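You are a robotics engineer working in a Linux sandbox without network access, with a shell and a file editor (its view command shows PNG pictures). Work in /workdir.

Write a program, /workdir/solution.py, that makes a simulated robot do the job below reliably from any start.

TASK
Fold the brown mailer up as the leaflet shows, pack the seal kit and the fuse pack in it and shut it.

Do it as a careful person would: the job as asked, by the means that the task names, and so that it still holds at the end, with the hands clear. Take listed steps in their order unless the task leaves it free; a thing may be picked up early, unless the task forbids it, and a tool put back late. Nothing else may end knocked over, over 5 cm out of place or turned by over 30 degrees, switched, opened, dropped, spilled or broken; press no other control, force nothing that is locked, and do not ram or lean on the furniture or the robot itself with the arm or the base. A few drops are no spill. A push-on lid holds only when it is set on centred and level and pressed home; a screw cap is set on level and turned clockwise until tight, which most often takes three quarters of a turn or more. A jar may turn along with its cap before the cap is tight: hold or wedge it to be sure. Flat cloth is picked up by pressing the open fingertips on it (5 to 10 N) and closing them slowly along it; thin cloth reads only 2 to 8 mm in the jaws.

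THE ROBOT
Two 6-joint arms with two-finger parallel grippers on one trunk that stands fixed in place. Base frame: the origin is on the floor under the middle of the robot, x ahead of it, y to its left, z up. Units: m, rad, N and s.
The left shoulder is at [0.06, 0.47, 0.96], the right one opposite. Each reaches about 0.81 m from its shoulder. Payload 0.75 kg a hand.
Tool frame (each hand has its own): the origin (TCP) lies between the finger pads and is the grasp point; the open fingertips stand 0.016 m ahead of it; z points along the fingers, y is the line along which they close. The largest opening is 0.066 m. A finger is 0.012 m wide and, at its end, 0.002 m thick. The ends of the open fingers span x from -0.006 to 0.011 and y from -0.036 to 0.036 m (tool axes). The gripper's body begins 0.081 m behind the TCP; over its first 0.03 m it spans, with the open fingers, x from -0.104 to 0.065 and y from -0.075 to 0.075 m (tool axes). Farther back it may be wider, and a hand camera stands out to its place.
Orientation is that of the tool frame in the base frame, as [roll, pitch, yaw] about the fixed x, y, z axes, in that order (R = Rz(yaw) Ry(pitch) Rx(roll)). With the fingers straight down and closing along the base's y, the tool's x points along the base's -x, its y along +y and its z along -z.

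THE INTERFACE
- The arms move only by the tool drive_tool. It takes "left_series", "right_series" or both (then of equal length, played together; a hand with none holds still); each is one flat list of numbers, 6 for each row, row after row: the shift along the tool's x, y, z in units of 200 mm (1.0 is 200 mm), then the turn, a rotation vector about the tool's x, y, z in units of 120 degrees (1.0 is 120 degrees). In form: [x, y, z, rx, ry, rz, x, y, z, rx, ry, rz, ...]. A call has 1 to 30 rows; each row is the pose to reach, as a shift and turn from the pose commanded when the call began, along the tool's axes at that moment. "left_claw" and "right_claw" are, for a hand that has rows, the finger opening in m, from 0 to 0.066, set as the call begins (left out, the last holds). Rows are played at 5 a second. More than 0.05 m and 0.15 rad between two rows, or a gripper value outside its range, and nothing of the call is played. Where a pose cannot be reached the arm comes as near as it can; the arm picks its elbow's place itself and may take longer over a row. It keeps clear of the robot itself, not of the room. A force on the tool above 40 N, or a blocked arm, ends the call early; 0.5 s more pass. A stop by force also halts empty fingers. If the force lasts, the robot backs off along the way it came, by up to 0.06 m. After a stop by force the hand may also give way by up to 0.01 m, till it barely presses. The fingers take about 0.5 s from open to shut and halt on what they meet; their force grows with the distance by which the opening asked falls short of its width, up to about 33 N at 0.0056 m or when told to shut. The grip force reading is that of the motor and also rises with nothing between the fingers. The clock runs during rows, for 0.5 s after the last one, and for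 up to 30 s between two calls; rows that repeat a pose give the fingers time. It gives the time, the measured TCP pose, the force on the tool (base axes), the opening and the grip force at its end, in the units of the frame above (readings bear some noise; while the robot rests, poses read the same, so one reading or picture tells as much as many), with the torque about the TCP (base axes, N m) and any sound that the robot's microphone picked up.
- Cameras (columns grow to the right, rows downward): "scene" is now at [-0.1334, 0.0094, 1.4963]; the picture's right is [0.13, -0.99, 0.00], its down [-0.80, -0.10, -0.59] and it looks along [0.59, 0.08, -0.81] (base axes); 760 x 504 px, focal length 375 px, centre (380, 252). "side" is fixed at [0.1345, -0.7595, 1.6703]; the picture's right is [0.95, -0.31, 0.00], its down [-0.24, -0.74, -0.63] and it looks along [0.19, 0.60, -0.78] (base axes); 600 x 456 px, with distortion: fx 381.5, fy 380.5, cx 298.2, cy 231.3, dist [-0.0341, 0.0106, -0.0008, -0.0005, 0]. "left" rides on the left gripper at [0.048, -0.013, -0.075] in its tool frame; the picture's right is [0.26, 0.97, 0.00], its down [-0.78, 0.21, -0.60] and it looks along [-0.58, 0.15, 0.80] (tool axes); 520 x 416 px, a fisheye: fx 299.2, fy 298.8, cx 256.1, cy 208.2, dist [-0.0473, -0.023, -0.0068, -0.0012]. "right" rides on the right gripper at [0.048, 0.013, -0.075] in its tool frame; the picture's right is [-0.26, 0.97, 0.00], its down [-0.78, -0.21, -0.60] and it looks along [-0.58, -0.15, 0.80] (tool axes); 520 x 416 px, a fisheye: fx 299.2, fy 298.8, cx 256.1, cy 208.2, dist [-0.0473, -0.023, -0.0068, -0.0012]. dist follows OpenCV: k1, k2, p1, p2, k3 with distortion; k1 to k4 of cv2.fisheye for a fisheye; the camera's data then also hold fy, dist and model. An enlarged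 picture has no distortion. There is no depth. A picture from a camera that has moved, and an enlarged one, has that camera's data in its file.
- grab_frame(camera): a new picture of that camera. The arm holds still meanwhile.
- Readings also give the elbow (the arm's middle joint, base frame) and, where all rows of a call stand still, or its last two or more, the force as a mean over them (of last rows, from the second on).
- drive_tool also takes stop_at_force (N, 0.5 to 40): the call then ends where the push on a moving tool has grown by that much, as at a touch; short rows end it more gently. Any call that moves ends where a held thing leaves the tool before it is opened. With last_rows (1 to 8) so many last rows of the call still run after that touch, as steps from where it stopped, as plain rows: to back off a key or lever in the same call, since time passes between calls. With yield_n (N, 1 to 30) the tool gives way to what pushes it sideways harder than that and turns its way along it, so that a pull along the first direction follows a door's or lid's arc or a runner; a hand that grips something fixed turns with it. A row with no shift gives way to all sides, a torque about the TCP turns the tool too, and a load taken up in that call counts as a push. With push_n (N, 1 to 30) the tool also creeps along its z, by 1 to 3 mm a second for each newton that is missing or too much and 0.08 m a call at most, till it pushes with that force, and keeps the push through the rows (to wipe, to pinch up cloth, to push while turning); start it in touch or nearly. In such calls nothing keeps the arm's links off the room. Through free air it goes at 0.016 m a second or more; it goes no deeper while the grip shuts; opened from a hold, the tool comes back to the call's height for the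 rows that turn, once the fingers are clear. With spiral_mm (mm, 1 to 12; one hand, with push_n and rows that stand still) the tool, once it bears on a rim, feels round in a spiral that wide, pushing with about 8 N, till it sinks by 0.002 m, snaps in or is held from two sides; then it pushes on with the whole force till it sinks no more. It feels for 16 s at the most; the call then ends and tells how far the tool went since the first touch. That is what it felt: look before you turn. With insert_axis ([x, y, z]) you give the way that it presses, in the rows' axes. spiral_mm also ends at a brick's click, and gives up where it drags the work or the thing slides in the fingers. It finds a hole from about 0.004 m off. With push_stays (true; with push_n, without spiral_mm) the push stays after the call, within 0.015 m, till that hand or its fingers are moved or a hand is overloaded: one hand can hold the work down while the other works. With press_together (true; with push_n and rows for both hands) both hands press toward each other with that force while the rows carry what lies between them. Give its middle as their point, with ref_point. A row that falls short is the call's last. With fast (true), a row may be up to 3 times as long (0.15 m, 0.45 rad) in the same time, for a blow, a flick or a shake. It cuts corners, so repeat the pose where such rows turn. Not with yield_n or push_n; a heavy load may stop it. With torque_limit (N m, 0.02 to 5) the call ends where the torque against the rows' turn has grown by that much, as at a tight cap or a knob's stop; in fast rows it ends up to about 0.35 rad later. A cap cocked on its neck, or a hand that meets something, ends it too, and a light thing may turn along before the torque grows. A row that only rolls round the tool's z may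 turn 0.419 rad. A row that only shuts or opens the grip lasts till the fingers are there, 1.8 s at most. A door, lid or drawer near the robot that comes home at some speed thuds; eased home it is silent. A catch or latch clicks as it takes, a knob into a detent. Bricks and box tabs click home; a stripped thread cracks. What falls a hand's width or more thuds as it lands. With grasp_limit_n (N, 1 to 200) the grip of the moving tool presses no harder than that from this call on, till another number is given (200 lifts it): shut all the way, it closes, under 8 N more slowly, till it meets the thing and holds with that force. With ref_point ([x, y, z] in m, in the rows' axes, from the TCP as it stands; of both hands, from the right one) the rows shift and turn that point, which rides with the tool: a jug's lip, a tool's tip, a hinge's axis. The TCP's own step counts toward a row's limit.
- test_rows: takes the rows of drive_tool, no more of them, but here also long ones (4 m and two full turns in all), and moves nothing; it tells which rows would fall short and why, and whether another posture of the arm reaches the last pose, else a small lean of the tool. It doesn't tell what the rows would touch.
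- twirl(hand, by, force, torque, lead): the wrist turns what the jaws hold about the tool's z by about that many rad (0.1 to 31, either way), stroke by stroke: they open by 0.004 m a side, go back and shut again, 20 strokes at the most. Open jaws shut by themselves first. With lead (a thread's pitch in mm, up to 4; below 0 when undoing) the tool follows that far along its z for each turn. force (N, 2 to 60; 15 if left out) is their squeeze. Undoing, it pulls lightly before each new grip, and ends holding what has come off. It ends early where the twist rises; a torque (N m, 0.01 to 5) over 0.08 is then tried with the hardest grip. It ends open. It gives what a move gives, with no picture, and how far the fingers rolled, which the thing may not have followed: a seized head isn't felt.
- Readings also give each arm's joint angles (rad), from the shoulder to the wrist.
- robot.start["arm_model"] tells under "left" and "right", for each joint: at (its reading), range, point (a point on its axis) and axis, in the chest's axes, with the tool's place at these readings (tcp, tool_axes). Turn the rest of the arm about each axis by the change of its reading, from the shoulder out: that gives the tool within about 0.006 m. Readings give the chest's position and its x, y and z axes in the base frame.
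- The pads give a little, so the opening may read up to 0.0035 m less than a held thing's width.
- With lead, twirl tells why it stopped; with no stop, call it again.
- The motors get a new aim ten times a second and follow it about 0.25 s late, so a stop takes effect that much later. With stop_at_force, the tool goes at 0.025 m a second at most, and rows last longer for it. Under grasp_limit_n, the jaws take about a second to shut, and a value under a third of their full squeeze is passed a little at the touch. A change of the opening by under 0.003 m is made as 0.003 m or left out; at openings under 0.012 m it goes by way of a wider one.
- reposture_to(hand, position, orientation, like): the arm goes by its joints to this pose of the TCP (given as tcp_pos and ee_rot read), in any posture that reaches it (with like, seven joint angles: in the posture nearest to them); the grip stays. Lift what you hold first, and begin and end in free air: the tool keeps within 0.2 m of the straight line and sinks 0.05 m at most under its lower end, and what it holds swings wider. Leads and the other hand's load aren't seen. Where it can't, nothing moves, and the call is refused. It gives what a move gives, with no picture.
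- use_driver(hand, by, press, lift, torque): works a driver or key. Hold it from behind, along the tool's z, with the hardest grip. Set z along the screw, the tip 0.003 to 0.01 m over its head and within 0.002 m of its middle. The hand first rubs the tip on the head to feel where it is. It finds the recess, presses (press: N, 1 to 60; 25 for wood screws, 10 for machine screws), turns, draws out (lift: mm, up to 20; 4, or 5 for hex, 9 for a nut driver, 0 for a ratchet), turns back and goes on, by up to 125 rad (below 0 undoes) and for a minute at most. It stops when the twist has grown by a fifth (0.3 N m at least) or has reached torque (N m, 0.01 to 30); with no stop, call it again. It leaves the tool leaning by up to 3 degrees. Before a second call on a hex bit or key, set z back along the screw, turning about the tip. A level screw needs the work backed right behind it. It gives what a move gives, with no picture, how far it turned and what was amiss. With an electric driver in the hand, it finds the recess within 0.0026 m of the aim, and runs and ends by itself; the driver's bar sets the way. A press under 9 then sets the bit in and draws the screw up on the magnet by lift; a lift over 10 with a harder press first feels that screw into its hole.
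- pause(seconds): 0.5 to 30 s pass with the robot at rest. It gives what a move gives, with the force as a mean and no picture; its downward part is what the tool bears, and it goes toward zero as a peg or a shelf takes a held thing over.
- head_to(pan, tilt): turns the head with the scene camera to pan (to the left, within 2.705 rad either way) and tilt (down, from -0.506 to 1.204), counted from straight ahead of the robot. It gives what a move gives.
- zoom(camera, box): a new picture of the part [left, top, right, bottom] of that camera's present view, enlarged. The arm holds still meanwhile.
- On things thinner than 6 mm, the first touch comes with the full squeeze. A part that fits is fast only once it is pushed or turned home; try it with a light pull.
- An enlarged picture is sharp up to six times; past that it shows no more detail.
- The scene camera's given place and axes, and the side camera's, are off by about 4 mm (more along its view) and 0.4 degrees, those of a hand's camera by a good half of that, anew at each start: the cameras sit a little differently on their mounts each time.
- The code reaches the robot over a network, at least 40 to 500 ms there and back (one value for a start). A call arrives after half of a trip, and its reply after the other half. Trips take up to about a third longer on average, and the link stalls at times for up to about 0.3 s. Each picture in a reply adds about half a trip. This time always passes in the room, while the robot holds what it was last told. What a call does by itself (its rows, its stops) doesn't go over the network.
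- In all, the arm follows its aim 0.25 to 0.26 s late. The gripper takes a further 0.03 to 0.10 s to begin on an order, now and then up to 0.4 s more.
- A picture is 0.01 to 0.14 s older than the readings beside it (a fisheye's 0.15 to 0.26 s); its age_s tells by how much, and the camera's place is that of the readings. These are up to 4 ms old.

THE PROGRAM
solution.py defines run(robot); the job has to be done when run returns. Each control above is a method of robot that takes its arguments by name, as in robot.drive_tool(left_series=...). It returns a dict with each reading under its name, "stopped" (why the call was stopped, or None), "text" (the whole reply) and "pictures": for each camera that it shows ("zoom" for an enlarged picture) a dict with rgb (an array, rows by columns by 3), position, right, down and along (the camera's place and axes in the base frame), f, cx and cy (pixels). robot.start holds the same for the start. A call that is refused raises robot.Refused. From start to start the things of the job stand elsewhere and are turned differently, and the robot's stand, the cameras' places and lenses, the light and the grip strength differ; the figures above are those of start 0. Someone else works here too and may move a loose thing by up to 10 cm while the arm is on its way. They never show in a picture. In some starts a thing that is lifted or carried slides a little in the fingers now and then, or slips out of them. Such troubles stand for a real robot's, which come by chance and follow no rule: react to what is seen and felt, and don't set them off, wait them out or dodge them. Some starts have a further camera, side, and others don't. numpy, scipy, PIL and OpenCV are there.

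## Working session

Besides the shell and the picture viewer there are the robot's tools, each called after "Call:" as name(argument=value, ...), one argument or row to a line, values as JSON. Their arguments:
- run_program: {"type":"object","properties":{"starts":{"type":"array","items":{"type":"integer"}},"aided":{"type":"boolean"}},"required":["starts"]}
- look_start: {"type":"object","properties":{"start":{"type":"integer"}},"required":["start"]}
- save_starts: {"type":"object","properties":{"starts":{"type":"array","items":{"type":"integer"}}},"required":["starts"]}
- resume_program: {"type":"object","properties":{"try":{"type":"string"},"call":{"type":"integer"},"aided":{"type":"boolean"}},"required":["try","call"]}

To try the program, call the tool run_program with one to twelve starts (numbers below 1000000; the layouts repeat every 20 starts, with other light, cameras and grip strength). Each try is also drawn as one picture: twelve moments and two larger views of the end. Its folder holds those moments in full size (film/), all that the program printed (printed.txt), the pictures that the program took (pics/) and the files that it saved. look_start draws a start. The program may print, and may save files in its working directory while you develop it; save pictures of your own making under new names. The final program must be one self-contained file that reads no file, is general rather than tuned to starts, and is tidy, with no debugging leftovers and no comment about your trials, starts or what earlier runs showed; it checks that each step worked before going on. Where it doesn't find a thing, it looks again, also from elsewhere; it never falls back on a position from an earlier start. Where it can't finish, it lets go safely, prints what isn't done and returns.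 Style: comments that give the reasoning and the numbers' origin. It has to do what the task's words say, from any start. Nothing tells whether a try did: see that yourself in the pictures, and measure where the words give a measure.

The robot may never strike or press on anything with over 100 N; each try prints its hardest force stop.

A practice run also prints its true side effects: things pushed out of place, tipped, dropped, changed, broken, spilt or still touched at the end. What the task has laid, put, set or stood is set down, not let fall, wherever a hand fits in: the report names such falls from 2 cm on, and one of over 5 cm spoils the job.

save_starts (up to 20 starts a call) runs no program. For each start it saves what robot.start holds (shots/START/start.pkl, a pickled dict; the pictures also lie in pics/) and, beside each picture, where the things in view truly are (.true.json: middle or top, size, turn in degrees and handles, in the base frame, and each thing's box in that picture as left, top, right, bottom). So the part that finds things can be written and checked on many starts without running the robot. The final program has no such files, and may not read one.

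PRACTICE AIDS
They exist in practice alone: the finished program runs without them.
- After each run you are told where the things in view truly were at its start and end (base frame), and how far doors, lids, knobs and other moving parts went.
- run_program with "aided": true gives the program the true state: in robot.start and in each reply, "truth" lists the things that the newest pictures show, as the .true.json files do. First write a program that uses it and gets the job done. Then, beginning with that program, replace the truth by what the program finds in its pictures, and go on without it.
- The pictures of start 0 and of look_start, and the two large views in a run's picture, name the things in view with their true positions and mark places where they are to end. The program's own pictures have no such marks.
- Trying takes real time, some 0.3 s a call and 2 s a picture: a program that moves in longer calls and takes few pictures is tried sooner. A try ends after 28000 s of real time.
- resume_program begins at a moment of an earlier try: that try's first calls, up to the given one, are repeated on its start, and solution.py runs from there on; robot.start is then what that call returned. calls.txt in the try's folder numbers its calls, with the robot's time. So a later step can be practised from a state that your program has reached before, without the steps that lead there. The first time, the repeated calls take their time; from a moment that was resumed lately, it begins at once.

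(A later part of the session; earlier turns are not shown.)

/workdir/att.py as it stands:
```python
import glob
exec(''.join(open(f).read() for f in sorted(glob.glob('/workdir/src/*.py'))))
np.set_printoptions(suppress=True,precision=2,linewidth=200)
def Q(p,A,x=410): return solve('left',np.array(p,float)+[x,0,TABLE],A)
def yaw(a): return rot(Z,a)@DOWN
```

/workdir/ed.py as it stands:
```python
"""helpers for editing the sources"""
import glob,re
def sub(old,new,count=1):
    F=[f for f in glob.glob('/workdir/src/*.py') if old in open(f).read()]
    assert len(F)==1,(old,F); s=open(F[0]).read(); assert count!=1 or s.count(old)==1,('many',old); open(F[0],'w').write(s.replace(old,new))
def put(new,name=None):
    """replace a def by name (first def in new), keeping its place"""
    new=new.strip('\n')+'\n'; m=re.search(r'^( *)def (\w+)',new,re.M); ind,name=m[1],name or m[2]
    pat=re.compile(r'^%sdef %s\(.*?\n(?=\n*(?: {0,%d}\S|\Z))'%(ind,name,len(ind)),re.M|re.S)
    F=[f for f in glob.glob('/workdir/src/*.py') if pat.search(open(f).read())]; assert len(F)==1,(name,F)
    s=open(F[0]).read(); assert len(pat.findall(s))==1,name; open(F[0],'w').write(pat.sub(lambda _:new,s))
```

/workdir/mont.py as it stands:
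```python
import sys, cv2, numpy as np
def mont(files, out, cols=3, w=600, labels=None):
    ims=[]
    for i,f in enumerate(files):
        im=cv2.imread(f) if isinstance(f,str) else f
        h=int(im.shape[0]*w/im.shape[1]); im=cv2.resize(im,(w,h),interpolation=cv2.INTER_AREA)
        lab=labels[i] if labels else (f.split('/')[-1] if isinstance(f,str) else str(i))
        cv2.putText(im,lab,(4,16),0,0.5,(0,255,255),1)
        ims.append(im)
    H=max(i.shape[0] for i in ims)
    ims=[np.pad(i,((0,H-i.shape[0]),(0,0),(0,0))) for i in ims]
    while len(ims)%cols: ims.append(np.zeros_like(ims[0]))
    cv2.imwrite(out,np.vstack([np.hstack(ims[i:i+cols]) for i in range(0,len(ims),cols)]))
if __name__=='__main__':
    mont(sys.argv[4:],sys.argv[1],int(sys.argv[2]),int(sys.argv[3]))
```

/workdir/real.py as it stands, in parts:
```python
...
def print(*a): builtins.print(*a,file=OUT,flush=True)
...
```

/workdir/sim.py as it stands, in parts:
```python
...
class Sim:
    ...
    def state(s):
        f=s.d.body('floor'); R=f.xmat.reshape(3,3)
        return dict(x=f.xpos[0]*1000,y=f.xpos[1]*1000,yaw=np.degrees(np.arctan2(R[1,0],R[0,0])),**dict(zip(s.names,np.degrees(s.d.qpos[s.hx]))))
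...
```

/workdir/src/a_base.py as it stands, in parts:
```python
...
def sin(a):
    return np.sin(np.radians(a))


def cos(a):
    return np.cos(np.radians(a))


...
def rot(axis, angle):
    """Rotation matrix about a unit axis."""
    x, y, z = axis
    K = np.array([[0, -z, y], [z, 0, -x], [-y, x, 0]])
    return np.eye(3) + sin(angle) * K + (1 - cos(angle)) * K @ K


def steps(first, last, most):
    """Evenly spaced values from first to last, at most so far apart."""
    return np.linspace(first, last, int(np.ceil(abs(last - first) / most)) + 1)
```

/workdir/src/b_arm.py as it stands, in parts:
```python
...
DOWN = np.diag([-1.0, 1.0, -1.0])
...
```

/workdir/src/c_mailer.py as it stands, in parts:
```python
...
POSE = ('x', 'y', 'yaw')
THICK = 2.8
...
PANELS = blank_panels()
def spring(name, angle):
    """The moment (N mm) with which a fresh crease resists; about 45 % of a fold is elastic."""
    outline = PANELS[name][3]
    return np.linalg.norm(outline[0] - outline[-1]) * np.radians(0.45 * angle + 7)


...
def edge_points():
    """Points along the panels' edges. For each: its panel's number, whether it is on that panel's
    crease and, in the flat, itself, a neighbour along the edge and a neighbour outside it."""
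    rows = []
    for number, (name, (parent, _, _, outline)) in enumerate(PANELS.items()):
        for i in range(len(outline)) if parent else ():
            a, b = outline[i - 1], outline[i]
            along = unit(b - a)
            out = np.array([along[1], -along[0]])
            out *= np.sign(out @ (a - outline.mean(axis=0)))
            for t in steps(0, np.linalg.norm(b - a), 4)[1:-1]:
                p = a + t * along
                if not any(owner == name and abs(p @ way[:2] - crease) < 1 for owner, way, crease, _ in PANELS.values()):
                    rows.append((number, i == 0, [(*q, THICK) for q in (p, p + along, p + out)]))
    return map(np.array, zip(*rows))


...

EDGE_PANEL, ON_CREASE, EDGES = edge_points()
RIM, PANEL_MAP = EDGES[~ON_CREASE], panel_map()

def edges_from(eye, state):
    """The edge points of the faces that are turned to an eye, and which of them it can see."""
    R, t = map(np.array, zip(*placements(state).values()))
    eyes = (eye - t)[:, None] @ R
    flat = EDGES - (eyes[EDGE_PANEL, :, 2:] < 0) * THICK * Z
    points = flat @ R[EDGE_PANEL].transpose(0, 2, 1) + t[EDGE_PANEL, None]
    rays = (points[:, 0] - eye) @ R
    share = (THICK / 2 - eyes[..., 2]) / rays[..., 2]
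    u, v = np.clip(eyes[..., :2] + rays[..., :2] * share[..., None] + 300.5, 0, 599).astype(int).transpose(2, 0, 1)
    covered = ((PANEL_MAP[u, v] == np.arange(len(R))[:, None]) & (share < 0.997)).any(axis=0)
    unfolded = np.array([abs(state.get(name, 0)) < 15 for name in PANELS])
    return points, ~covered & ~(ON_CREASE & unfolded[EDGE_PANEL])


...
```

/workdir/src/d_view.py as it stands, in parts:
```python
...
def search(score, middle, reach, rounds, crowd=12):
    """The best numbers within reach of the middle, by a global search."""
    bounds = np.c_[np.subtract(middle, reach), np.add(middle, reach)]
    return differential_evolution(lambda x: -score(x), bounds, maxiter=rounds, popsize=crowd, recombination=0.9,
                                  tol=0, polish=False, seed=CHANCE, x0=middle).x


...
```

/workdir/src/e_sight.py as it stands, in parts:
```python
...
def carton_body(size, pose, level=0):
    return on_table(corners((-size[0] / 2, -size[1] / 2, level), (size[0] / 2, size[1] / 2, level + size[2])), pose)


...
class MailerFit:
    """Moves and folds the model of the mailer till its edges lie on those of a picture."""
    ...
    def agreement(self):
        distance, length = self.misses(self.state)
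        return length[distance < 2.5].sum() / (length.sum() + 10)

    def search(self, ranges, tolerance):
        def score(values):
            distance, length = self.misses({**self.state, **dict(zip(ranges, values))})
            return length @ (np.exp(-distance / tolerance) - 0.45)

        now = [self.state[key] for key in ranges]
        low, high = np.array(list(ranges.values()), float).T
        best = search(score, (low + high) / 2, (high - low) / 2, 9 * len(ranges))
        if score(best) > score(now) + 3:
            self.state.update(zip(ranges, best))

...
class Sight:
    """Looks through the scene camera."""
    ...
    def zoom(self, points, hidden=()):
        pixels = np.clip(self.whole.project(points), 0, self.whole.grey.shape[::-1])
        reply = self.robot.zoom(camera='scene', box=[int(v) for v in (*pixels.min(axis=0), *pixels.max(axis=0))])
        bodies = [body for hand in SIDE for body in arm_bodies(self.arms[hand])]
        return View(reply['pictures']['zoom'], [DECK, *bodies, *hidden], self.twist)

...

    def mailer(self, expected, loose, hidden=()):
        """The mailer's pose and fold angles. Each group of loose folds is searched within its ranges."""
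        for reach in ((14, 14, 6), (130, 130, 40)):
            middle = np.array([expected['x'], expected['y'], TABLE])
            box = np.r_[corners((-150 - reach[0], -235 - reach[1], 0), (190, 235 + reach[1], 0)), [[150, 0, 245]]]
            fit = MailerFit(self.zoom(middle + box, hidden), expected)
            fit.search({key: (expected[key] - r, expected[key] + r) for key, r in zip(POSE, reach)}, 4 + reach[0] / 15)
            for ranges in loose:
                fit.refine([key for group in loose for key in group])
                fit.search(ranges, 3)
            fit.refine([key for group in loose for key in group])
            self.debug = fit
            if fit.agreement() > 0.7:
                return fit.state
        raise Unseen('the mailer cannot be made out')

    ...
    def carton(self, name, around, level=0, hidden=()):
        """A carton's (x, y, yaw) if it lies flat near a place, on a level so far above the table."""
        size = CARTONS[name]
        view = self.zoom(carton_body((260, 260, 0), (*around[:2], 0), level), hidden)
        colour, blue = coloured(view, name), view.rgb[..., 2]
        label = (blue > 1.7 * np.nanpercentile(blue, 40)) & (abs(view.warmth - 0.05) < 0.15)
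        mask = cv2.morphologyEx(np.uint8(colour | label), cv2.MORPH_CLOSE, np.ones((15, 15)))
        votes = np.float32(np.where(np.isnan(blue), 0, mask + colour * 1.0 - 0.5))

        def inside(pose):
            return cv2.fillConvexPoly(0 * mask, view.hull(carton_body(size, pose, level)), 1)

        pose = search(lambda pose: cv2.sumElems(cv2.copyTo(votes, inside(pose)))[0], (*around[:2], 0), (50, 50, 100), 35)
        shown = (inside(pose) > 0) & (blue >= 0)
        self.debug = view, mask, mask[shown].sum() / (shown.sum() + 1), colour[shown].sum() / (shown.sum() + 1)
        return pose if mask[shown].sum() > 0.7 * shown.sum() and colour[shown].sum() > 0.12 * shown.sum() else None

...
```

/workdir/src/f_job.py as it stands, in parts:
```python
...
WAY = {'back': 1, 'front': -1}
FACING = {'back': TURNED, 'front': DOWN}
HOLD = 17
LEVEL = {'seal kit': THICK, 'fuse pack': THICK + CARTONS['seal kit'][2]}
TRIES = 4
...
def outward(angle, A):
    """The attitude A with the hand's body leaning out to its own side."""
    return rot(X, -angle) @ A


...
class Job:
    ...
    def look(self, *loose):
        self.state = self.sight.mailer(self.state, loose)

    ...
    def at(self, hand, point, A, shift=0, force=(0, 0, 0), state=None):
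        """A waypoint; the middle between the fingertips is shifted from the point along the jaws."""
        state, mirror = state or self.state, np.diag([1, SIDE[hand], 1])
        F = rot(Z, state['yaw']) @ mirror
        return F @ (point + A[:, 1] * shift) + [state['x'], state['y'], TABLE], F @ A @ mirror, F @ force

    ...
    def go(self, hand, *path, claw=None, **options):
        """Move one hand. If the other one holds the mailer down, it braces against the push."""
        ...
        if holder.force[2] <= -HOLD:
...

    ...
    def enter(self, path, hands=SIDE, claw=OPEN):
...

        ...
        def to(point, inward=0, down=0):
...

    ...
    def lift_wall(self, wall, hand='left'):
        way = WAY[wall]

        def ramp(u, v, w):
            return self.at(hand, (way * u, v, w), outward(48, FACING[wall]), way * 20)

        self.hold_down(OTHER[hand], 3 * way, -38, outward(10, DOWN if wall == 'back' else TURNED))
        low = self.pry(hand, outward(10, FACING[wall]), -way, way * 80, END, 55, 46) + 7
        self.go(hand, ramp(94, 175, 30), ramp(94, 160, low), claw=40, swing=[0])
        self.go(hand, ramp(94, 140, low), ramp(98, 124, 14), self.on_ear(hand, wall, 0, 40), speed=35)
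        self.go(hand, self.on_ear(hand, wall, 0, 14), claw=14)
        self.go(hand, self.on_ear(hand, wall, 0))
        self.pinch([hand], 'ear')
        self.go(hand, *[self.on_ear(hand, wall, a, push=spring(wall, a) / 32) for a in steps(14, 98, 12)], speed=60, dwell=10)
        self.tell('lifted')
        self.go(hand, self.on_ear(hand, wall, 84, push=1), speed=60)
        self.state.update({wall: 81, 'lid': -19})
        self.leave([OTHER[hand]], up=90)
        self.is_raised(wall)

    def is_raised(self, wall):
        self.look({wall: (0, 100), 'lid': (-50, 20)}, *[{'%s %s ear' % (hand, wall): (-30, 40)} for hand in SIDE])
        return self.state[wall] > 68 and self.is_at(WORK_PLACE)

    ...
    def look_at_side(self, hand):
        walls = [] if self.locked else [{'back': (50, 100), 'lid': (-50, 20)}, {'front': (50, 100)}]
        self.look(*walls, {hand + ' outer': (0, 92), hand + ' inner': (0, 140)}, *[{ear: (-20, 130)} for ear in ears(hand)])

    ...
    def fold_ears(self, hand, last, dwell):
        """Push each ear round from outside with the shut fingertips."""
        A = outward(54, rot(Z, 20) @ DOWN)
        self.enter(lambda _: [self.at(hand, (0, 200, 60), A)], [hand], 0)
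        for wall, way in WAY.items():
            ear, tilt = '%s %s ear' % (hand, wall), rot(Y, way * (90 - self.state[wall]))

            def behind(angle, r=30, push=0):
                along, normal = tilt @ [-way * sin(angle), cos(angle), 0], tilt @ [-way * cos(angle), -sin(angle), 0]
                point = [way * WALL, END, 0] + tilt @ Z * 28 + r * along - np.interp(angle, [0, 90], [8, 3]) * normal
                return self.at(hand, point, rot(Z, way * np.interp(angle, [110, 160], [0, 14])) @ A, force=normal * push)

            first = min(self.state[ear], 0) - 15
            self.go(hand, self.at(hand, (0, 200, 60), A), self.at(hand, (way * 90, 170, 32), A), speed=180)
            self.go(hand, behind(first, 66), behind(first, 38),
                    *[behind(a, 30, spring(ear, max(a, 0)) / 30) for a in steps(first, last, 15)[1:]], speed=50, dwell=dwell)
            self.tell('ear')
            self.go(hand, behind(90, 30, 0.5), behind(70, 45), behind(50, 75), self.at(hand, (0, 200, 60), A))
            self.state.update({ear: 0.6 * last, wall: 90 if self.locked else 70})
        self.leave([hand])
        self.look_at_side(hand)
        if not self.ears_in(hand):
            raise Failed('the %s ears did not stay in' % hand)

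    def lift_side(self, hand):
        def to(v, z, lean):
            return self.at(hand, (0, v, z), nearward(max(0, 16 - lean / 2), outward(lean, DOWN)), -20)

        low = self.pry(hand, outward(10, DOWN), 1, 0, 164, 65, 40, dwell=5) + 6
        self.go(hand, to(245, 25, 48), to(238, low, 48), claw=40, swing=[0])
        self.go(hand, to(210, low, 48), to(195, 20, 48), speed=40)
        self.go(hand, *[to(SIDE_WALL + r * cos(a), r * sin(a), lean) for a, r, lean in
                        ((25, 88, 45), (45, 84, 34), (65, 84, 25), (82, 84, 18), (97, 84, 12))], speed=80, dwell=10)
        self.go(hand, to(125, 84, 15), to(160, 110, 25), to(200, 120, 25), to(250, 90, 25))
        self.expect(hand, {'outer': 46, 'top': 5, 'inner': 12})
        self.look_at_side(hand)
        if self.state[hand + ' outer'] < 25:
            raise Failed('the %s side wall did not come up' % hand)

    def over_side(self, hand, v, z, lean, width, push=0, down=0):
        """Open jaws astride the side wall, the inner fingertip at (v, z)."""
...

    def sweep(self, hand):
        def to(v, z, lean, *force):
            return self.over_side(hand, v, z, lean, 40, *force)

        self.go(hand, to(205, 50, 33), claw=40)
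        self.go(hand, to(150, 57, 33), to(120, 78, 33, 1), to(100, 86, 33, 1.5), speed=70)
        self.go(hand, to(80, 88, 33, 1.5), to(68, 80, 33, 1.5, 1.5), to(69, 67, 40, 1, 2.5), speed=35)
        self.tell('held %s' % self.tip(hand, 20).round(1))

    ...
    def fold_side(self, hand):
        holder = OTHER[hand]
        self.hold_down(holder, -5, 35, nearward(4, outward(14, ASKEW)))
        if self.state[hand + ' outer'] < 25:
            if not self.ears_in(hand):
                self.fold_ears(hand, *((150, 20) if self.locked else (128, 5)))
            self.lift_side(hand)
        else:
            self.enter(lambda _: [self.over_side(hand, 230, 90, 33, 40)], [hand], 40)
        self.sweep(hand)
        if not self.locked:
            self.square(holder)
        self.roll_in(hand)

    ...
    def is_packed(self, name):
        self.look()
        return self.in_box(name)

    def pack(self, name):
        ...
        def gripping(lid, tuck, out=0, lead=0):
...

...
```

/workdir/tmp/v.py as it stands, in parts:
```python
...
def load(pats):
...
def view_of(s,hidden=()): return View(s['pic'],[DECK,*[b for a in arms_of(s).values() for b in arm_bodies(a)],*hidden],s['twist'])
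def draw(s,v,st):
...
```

```bash
cd /workdir && sed -n 112,113p runs/077_start12/calls.txt | cut -c1-400; ls runs/077_start12 | head -20; for s in 0 2 5 7 10 12 13; do echo -n "$s: "; grep "lifted.*front\|pushed.*front" runs/077_start$s/log.txt | cut -c10-110 | tr '\n' ' '; echo; done; grep -n "grip\|claw" sim.py | cut -c1-220
```

```text
112 221.0 s drive_tool
113 222.5 s drive_tool
calls.txt
film
film.png
log.pkl
log.txt
pics
printed.txt
shots.pkl
solution.py
0: lifted 413 4 -0.9 | front=94 lfe=-6  w 2 0 e 3 4 pushed 417 2 1.5 | front=148 lfe=-24 rfe=-26  w 3 3 e 2 6 
2: lifted 411 -1 0.0 | front=94 lfe=-6  w 2 0 e 1 5 pushed 414 -2 0.9 | front=148 lfe=-24 rfe=-25  w 3 3 e 3 6 
5: lifted 408 6 0.3 | front=94 lfe=-6  w 2 0 e 3 4 pushed 413 5 1.2 | front=148 lfe=-24 rfe=-26  w 3 3 e 3 4 
7: lifted 406 -4 -0.6 | front=94 lfe=-6  w 2 0 e 3 3 pushed 411 -5 0.5 | front=148 lfe=-24 rfe=-25  w 3 3 e 5 5 
10: lifted 412 -2 -0.6 | front=94 lfe=-5  w 2 0 e 4 4 pushed 418 -4 0.3 | front=147 lfe=-24 rfe=-25  w 3 3 e 4 6 
12: lifted 409 -6 -0.6 | front=94 lfe=-5  w 2 0 e 3 4 pushed 413 -5 0.3 | front=147 lfe=-23 rfe=-25  w 3 3 e 3 6 
13: lifted 405 2 0.0 | front=93 lfe=-6  w 2 0 e 3 5 pushed 410 1 0.9 | front=147 lfe=-24 rfe=-25  w 3 3 e 4 4 
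38:    act=''.join(f'<position joint="{h}{i}" kp="{STIFFNESS[i]/1000}"/>' for h in SIDE for i in range(6))+''.join(f'<position joint="{h}f{s}" kp="11800" forcerange="-{P["grip"]} {P["grip"]}"/>' for h in SIDE for s in(1,
48:        s.P=P={'card':.5,'finger':.9,'kt':1.2,'ki':.9,'table':.55,'k':1.,'set':1.,'grip':30,'off':0,'near':6,**P}; s.m=m=mujoco.MjModel.from_xml_string(build(st,P)); s.d=d=mujoco.MjData(m)
52:        s.qc={h:Arm(h,real).reading for h in SIDE}; s.claw={h:.033 for h in SIDE}; s.n=0; s.film=[]; s.locked=set(); s.touch={}; s.view=None
58:    def save(s): return dict(qpos=s.d.qpos.copy(),ctrl=s.d.ctrl.copy(),spring=s.m.qpos_spring.copy(),stiff=s.m.jnt_stiffness.copy(),t=s.d.time,o=(dict(s.qc),dict(s.claw),s.n,set(s.locked)))
59:    def load(s,z): s.d.qpos[:]=z['qpos']; s.d.ctrl[:]=z['ctrl']; s.m.qpos_spring[:]=z['spring']; s.m.jnt_stiffness[:]=np.where(z['stiff']==3,3,s.m.jnt_stiffness); s.d.time=z['t']; s.qc,s.claw,s.n,s.locked=z['o']; mujo
63:        m,d=s.m,s.d; c0=d.ctrl[:12].copy(); c1=np.r_[s.target('left'),s.target('right')]; n=max(1,int(round(T/0.04))); cl=np.repeat([s.claw['left'],s.claw['right']],2); Fs=[]
102:            r[h+'_tcp_pos']=(p-TIP*R[:,2])/1000; r[h+'_ee_rot']=Rotation.from_matrix(R).as_euler('xyz'); r[h+'_joint angles']=np.insert(q*[g,1,1,g,1,g],2,0); r[h+'_gripper_width']=max(0,2*d.joint(h+'f1').qpos[0])
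120:            if h+'_claw' in k: s.claw[h]=k[h+'_claw']/2 if k[h+'_claw']>0 else -0.002
```

```bash
cd /workdir && sed -n 1,47p sim.py | cut -c1-260 | grep -n "rail\|d405\|fish" ; grep -n "near\|touch" sim.py | cut -c1-200; ls tmp/snap_*; python - <<'EOF'
from att import *
for r in (20,0,-10):
    for p in((67,133,28),(35,76,28),(-67,133,28),(-35,70,28)): print(r,p,Q(p,outward(54,rot(Z,r)@DOWN)))
EOF
```

```text
31:        hand=box('rail',(-30,-75,-116),(25,75,-91))+box('motor',(-25,-25,-200),(25,25,-116))+box('d405',(-115,-22,-151),(-60,22,-106))+box('mount',(-60,-15,-151),(-25,15,-125))+box('fish',(40,-13*SIDE[h]-11,-110),(65,-13*SIDE[h]+11,-86))
29:        box=lambda n,lo,hi:G(n,f'gap="{P["near"]/1000}" type="box" pos="{M((np.array(lo)+hi)/2+[0,0,HAND])}" size="{M((np.array(hi)-lo)/2)}"')
48:        s.P=P={'card':.5,'finger':.9,'kt':1.2,'ki':.9,'table':.55,'k':1.,'set':1.,'grip':30,'off':0,'near':6,**P}; s.m=m=mujoco.MjModel.from_xml_string(build(st,P)); s.d=d=mujoco.MjData(m)
52:        s.qc={h:Arm(h,real).reading for h in SIDE}; s.claw={h:.033 for h in SIDE}; s.n=0; s.film=[]; s.locked=set(); s.touch={}; s.view=None
91:                if 'finger' not in a+b or {a,b}&{'leaflet','deck'}: s.touch[a+'/'+b]=max(s.touch.get(a+'/'+b,-99),round(float(w[0]),1) if w[0]>0 else -round(float(c.dist)*1000))
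99:        if s.touch: print('   touch',s.n,' '.join('%s=%s'%(k.replace('left','L').replace('right','R'),'%gN'%v if v>0 else '%gmm'%-v) for k,v in s.touch.items())); s.touch={}
tmp/snap_0_slide.pkl
tmp/snap_10_raise_back.pkl
tmp/snap_10_slide.pkl
tmp/snap_11_slide.pkl
tmp/snap_12_raise_back.pkl
tmp/snap_12_slide.pkl
tmp/snap_13_slide.pkl
tmp/snap_14_raise_back.pkl
tmp/snap_14_slide.pkl
tmp/snap_15_slide.pkl
tmp/snap_16_raise_back.pkl
tmp/snap_16_slide.pkl
tmp/snap_17_raise_back.pkl
tmp/snap_17_slide.pkl
tmp/snap_18_slide.pkl
tmp/snap_19_slide.pkl
tmp/snap_1_raise_back.pkl
tmp/snap_1_slide.pkl
tmp/snap_2_raise_back.pkl
tmp/snap_2_slide.pkl
tmp/snap_3_raise_back.pkl
tmp/snap_3_slide.pkl
tmp/snap_4_raise_back.pkl
tmp/snap_4_slide.pkl
tmp/snap_5_raise_back.pkl
tmp/snap_5_slide.pkl
tmp/snap_6_again.pkl
tmp/snap_6_b.pkl
tmp/snap_6_box.pkl
tmp/snap_6_clear_away:fuse-pack.pkl
tmp/snap_6_clear_away:seal-kit.pkl
tmp/snap_6_f.pkl
tmp/snap_6_fold_ears.pkl
tmp/snap_6_fold_side:left.pkl
tmp/snap_6_fold_side:right.pkl
tmp/snap_6_fold_tuck.pkl
tmp/snap_6_fold_wings.pkl
tmp/snap_6_hold1.pkl
tmp/snap_6_hold_front.pkl
tmp/snap_6_lift_side.pkl
tmp/snap_6_pack:fuse-pack.pkl
tmp/snap_6_pack:left.pkl
tmp/snap_6_pack:right.pkl
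tmp/snap_6_pack:seal-kit.pkl
tmp/snap_6_press_lid.pkl
tmp/snap_6_raise_back.pkl
tmp/snap_6_raise_front.pkl
tmp/snap_6_raise_wall:back.pkl
tmp/snap_6_raise_wall:front.pkl
tmp/snap_6_roll_in.pkl
tmp/snap_6_seat_ears.pkl
tmp/snap_6_shut.pkl
tmp/snap_6_side2.pkl
tmp/snap_6_slide.pkl
tmp/snap_6_slide_blank.pkl
tmp/snap_6_square.pkl
tmp/snap_6_sweep.pkl
tmp/snap_6_tow.pkl
tmp/snap_6_tuck_in.pkl
tmp/snap_7_raise_back.pkl
tmp/snap_7_slide.pkl
tmp/snap_8_slide.pkl
tmp/snap_9_raise_back.pkl
tmp/snap_9_slide.pkl
20 (67, 133, 28) [-0.37  0.8   1.65 -1.38  0.88  0.34]
20 (35, 76, 28) [-0.52  0.79  1.67 -1.49  0.78  0.34]
20 (-67, 133, 28) [-0.52  0.6   2.18 -1.8   0.8   0.77]
20 (-35, 70, 28) [-0.62  0.69  1.93 -1.74  0.73  0.56]
0 (67, 133, 28) [-0.37  0.8   1.65 -1.38  0.88  0.69]
0 (35, 76, 28) [-0.52  0.79  1.67 -1.49  0.78  0.69]
0 (-67, 133, 28) [-0.52  0.6   2.18 -1.8   0.8   1.12]
0 (-35, 70, 28) [-0.62  0.69  1.93 -1.74  0.73  0.91]
-10 (67, 133, 28) [-0.37  0.8   1.65 -1.38  0.88  0.86]
-10 (35, 76, 28) [-0.52  0.79  1.67 -1.49  0.78  0.86]
-10 (-67, 133, 28) [-0.52  0.6   2.18 -1.8   0.8   1.3 ]
-10 (-35, 70, 28) [-0.62  0.69  1.93 -1.74  0.73  1.08]
```

```bash
cd /workdir && cat > tmp/e.py <<'EOF'
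from ed import *
sub("colour[shown].sum() > 0.12","colour[shown].sum() > 0.25")
sub("rows.append((number, i == 0, [","rows.append((number, number if i else list(PANELS).index(parent), [")
sub("EDGE_PANEL, ON_CREASE, EDGES = edge_points()\n","EDGE_PANEL, EDGE_PARENT, EDGES = edge_points()\nON_CREASE = EDGE_PANEL != EDGE_PARENT\n")
sub("flat = EDGES - (eyes[EDGE_PANEL, :, 2:] < 0) * THICK * Z","outside = eyes[..., 2:] < 0\n    flat = EDGES - (outside[EDGE_PANEL] | outside[EDGE_PARENT]) * THICK * Z")
sub("push=spring(wall, a) / 32) for a in steps(14, 98, 12)]","push=spring(wall, a) / 32 + 4 * (way * a > 65)) for a in steps(14, 98, 12)]")
sub('''        A = outward(54, rot(Z, 20) @ DOWN)
        self.enter(lambda _: [self.at(hand, (0, 200, 60), A)], [hand], 0)
        for wall, way in WAY.items():
''','''        self.enter(lambda _: [self.at(hand, (0, 200, 60), outward(54, DOWN))], [hand], 0)
        for wall, way in WAY.items():
            A = outward(54, rot(Z, 13 - 7 * way) @ DOWN)
''')
sub("{'outer': 46, 'top': 5","{'outer': 88 if self.locked else 46, 'top': 5")
sub('''        self.go(hand, to(205, 50, 33), claw=40)
        self.go(hand, to(150, 57, 33), to(120, 78, 33, 1), to(100, 86, 33, 1.5), speed=70)
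        self.go(hand, to(80, 88, 33, 1.5), to(68, 80, 33, 1.5, 1.5), to(69, 67, 40, 1, 2.5), speed=35)
''','''        if self.state[hand + ' top'] + self.state[hand + ' inner'] < 60:
            self.go(hand, to(205, 50, 33), claw=40)
            self.go(hand, to(150, 57, 33), to(120, 78, 33, 1), to(100, 86, 33, 1.5), speed=70)
            self.go(hand, to(80, 88, 33, 1.5), to(68, 80, 33, 1.5, 1.5), to(69, 67, 40, 1, 2.5), speed=35)
        else:
            self.go(hand, to(160, 70, 45), claw=40)
            self.go(hand, to(115, 72, 45), to(75, 76, 45, 1.5), to(69, 67, 40, 1, 1), speed=35)
        if not self.locked:
            self.go(hand, to(75, 67, 40, 0, 2.5), speed=35)
''')
sub("self.over_side(hand, 230, 90, 33, 40)","self.over_side(hand, 230, 80, 33, 40)")
EOF
PYTHONPATH=. python tmp/e.py; cd tmp; cat > w.py <<'EOF'
"""w.py RUNGLOBS TAGREGEX [ids to draw]: redo the mailer looks offline"""
from v import *
S=[s for s in load(sys.argv[1].split(',')) if s['tag'].startswith('mailer') and re.search(sys.argv[2],s['id'])]
I=[];L=[]
for s in S:
    T=s['state']; g=Sight.__new__(Sight); g.zoom=lambda p,h=():view_of(s,h); t=time.time(); e,loose=s['args'][:2]
    try: g.mailer(e,loose); ok=''
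    except Failed: ok='FAILED'
    st=g.debug.state; keys=[k for d in loose for k in d]
    print('%-22s %.0fs q%.2f'%(s['id'].replace('mailer ',''),time.time()-t,g.debug.agreement()),np.round([st[k]-T[k] for k in POSE],1),' '.join('%s=%.0f(%.0f)'%(''.join(x[0] for x in k.split()) if ' ' in k else k,st[k],T[k]) for k in keys if abs(st[k]-T[k])>3),ok,flush=True)
    if s['id'].split()[0] in sys.argv[3:]: I.append(draw(s,g.debug.view,st)); L.append(s['id'])
if I: mont(I,'/workdir/tmp/a.png',min(2,len(I)),760,L)
EOF
export OMP_NUM_THREADS=1; python w.py '077*' 'is_shut|tuck_in' >o2 & python w.py '077_start7,077_start13' 'is_raised' 077_7:20 077_13:20; wait; cat o2
```

```text
077_7:20 is_raised     5s q0.97 [ 0.7 -0.5  0. ]  
077_7:21 is_raised     5s q0.96 [ 0.1 -0.1 -0.4]  
077_7:22 is_raised     5s q0.95 [ 0.3  0.3 -0.2]  
077_7:23 is_raised     5s q0.95 [ 0.2  0.3 -0.2]  
077_7:24 is_raised     4s q0.94 [ 2.1 -0.2  0.8] front=85(81) lid=-22(-18) 
077_7:25 is_raised     4s q0.93 [-0.1  0.3 -0.1] lid=-25(-18) 
077_13:20 is_raised    4s q0.97 [ 0.1 -0.8 -0. ]  
077_13:21 is_raised    4s q0.94 [ 0.  -0.7 -0.9]  
077_13:22 is_raised    4s q0.96 [-0.1 -0.4 -0.1]  
077_13:23 is_raised    4s q0.96 [-0.2 -0.4 -0.1]  
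077_13:24 is_raised    5s q0.93 [ 2.8 -1.   0.4] front=84(80) lid=-24(-20) 
077_13:25 is_raised    5s q0.93 [-0.2 -0.1 -0.1] lid=-25(-20) 
077_0:63 is_shut       5s q0.93 [0.3 0.  0.2] tuck=-3(-0) rw=4(0) 
077_0:64 tuck_in       3s q0.75 [-2.3 -0.3  0.3]  
077_0:66 is_shut       5s q0.94 [ 0.7 -0.2  0.1] lid=95(91) lw=82(89) 
077_12:53 is_shut      5s q0.95 [-0.3 -0.6 -0.2]  
077_12:54 tuck_in      3s q0.79 [-1.9 -1.2  0.2]  
077_12:56 is_shut      5s q0.95 [-0.3 -0.4  0.2] lid=94(89) lw=84(89) 
077_7:51 is_shut       5s q0.95 [ 0.4 -0.6 -0.1]  
077_7:52 tuck_in       3s q0.83 [-0.6 -0.9  0. ]  
077_7:54 is_shut       5s q0.95 [ 0.3 -0.3 -0. ] lid=96(91) 
```

```bash
cd /workdir && cat > tmp/e.py <<'EOF'
from ed import *
sub("self.look({wall: (0, 100), 'lid': (-50, 20)}, *[","self.look(*WALLS, *[")
sub('''        walls = [] if self.locked else [{'back': (50, 100), 'lid': (-50, 20)}, {'front': (50, 100)}]
        self.look(*walls,''','''        self.look(*([] if self.locked else WALLS),''')
sub("HOLD = 17\n","WALLS = [{'back': (0, 100), 'lid': (-50, 20)}, {'front': (0, 100)}]\nHOLD = 17\n")
EOF
PYTHONPATH=. python tmp/e.py; cd tmp; cat > w2.py <<'EOF'
from v import *
S=[s for s in load(sys.argv[1].split(',')) if s['tag'].startswith('mailer')]
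rng=np.random.default_rng(1); a0=MailerFit.agreement; Qs=[]
MailerFit.agreement=lambda s:(Qs.append(a0(s)),Qs[-1])[1]
for s in S:
    T=s['state']; g=Sight.__new__(Sight); g.zoom=lambda p,h=():view_of(s,h); t=time.time(); e,loose=s['args'][:2]; Qs.clear()
    r,a=rng.uniform(18,100),rng.uniform(0,360); e['x']+=r*cos(a); e['y']+=r*sin(a); e['yaw']+=rng.uniform(-1,1)*r/4
    try: g.mailer(e,loose); ok=''
    except Failed: ok='FAILED'
    st=g.debug.state; print('%-22s %.0fs r%.0f'%(s['id'].replace('mailer ',''),time.time()-t,r),np.array(Qs),np.round([st[k]-T[k] for k in POSE]),ok,flush=True)
EOF
export OMP_NUM_THREADS=1; python w2.py 077_start7 >o2 & python w2.py 077_start12; wait; cat o2
```

```text
077_12:20 is_raised    9s r60 [0.13 0.97] [-0.  0.  0.] 
077_12:21 is_raised    8s r96 [0.22 0.  ] [-167.  206.    4.] FAILED
077_12:22 is_raised    8s r86 [0.27 0.96] [-1.  0. -0.] 
077_12:23 is_raised    4s r20 [0.95] [-1.  0. -0.] 
077_12:24 is_raised    6s r45 [0.48 0.95] [ 1. -1.  1.] 
077_12:25 is_raised    5s r55 [0.17 0.94] [-1.  0. -0.] 
077_12:26 is_locked    7s r35 [0.57 0.96] [-1.  0. -0.] 
077_12:27 fold_ears    7s r41 [0.35 0.93] [-0. -1. -0.] 
077_12:28 is_locked    7s r97 [0.34 0.95] [-1. -1. -0.] 
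077_12:29 fold_ears    10s r41 [0.57 0.97] [-1. -1. -0.] 
077_12:30 lift_side    9s r60 [0.3  0.96] [-1. -0. -0.] 
077_12:31 is_locked    5s r82 [0.13 0.96] [-0.  0.  0.] 
077_12:32 is_locked    4s r21 [0.96] [-0.  0.  0.] 
077_12:33 fold_ears    5s r23 [0.95] [ 0. -0.  0.] 
077_12:34 lift_side    8s r67 [0.07 0.96] [ 0. -1.  0.] 
077_12:35 is_locked    6s r60 [0.38 0.94] [-0.  0.  0.] 
077_12:36 is_packed    5s r30 [0.57 0.94] [0. 0. 0.] 
077_12:42 is_packed    5s r83 [0.16 0.94] [-0. -1. -0.] 
077_12:44 is_packed    3s r34 [0.42 0.95] [-0. -1. -0.] 
077_12:50 is_packed    3s r89 [0.22 0.95] [-0. -1. -0.] 
077_12:53 is_shut      5s r40 [0.54 0.95] [-0. -1. -0.] 
077_12:54 tuck_in      3s r77 [0.31 0.79] [-2. -1.  0.] 
077_12:56 is_shut      6s r36 [0.55 0.95] [-0. -0.  0.] 
077_7:20 is_raised     8s r60 [0.17 0.97] [ 1. -0.  0.] 
077_7:21 is_raised     8s r96 [0.22 0.  ] [-165.  205.    4.] FAILED
077_7:22 is_raised     8s r86 [0.29 0.95] [ 0.  0. -0.] 
077_7:23 is_raised     4s r20 [0.95] [ 0.  0. -0.] 
077_7:24 is_raised     6s r45 [0.62 0.95] [ 2. -0.  1.] 
077_7:25 is_raised     6s r55 [0.3  0.91] [-0.  0. -0.] 
077_7:26 is_locked     4s r35 [0.95] [-0.  0. -0.] 
077_7:27 fold_ears     10s r41 [0.4  0.96] [-0.  0.  0.] 
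077_7:28 lift_side     9s r97 [0.39 0.95] [ 0.  0. -0.] 
077_7:29 is_locked     6s r41 [0.47 0.96] [-0.  0. -0.] 
077_7:30 is_locked     7s r60 [0.18 0.97] [-0.  0. -0.] 
077_7:31 fold_ears     8s r82 [0.16 0.97] [ 0. -0. -0.] 
077_7:32 lift_side     4s r21 [0.96] [-0. -0. -0.] 
077_7:33 is_locked     3s r23 [0.96] [ 0. -0. -0.] 
077_7:34 is_packed     3s r67 [0.3  0.95] [ 0. -0. -0.] 
077_7:40 is_packed     3s r60 [0.44 0.94] [ 1. -1. -0.] 
077_7:42 is_packed     3s r30 [0.6  0.92] [ 1. -1. -0.] 
077_7:48 is_packed     4s r83 [0.18 0.91] [ 0. -1. -0.] 
077_7:51 is_shut       5s r34 [0.52 0.95] [ 0. -1. -0.] 
077_7:52 tuck_in       3s r89 [0.39 0.83] [-1. -1.  0.] 
077_7:54 is_shut       7s r40 [0.55 0.95] [ 0. -0. -0.] 
```

```bash
cd /workdir && cat > tmp/e.py <<'EOF'
from ed import *
sub("def search(self, ranges, tolerance):","def search(self, ranges, tolerance=3, crowd=12):")
sub("9 * len(ranges))","9 * len(ranges), crowd)")
sub("for reach in ((14, 14, 6), (130, 130, 40)):","for reach, effort in (((14, 14, 6), (5, 12)), ((130, 130, 40), (12, 60))):")
sub("zip(POSE, reach)}, 4 + reach[0] / 15)","zip(POSE, reach)}, *effort)")
sub("fit.search(ranges, 3)","fit.search(ranges)")
EOF
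PYTHONPATH=. python tmp/e.py; cd tmp; python - <<'EOF'
from v import *
S=[s for s in load(['077*','073_start3','074*','075*','076*']) if s['tag'] in('mailer tuck_in','out')]
I=[]
for s in S:
    T=s['state']; g=Sight.__new__(Sight); g.zoom=lambda p,h=():view_of(s,h)
    e=dict(S[0]['args'][0],x=T['x']+4,y=T['y']-2,yaw=T['yaw']-3.5)
    for loose,hid in(([],0),([{'lid':(47,57),'tuck':(-4,4)}],0),([{'lid':(47,57),'tuck':(-4,4)}],1)):
        H=[carton_body((125,52,40),(e['x'],e['y'],e['yaw']+90))]*hid
        st=g.mailer(e,loose,H); print(s['id'],'%.2f'%g.debug.agreement(),np.array([st[k]-T[k] for k in(*POSE,'lid','tuck')]))
    I.append(draw(s,view_of(s),T)[60:420,180:580].copy())
mont(I[:3],'/workdir/tmp/a.png',3,600,['']*3)
EOF
```

```text
077_0:64 mailer tuck_in 0.75 [-2.27 -0.32  0.26 -0.3  -3.3 ]
077_0:64 mailer tuck_in 0.92 [-0.72 -0.23 -0.05  2.63 -4.29]
077_0:64 mailer tuck_in 0.90 [-1.77 -0.05  0.18  3.63 -4.98]
077_12:54 mailer tuck_in 0.78 [-1.83 -1.51  0.08  0.3  -2.8 ]
077_12:54 mailer tuck_in 0.92 [-1.83 -0.85  0.14  3.22 -2.21]
077_12:54 mailer tuck_in 0.92 [-2.57 -0.88 -0.02  2.64 -4.27]
077_7:52 mailer tuck_in 0.80 [-0.07 -1.01  0.14  0.3  -3.3 ]
077_7:52 mailer tuck_in 0.94 [-0.91 -0.61  0.06  2.63 -2.11]
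077_7:52 mailer tuck_in 0.92 [-1.53 -0.67  0.3   1.67 -2.89]Traceback (most recent call last):
  File "<stdin>", line 9, in <module>
  File "<string>", line 680, in mailer
att.Unseen: the mailer cannot be made out
```

View /workdir/tmp/a.png

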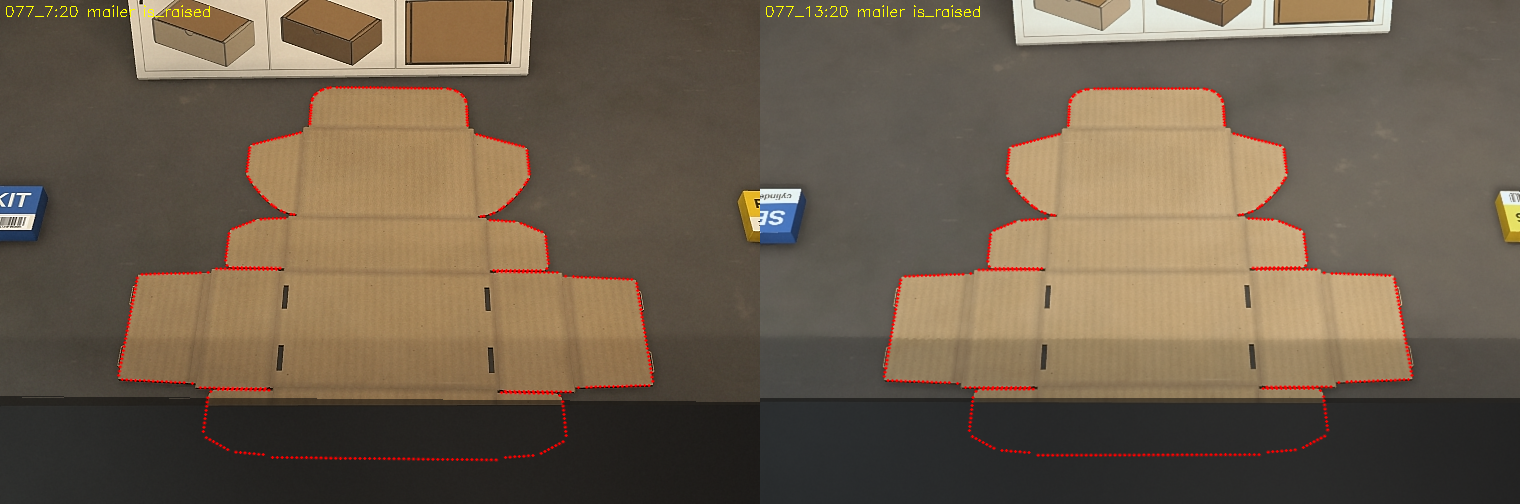

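```bash
cd /workdir && cat > tmp/e.py <<'EOF'
from ed import *
sub('''        self.look()
        lid = self.state['lid'] + self.state['back'] - 90
        self.go(hand, gripping(lid, 0, 90), gripping(lid, 0), swing''','''        self.look({'lid': (47, 57), 'tuck': (-4, 4)})
        self.go(hand, gripping(53, 0, 90), gripping(53, 0), swing''')
sub("def mailer(self, expected, loose, hidden=()):","def mailer(self, expected, loose):")
sub("self.zoom(middle + box, hidden)","self.zoom(middle + box)")
EOF
PYTHONPATH=. python tmp/e.py; python real.py "todo()" && python -c "import solution"
cat > sm.sh <<'EOF'
#!/bin/bash
# sm.sh [pattern]: short summary of the newest run
cd /workdir; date; N=$(ls runs | sort -V | tail -1 | cut -d_ -f1)
for D in runs/${N}_*; do echo "== $D"; grep -E "Trouble|GAVE|ALL DONE|EXIT|Error${1:+|$1}" $D/log.txt | sed 's/ [0-9]*s / /' | cut -c1-130 | head -${2:-14}; done
EOF
chmod +x sm.sh
```

```text
(no output)
```

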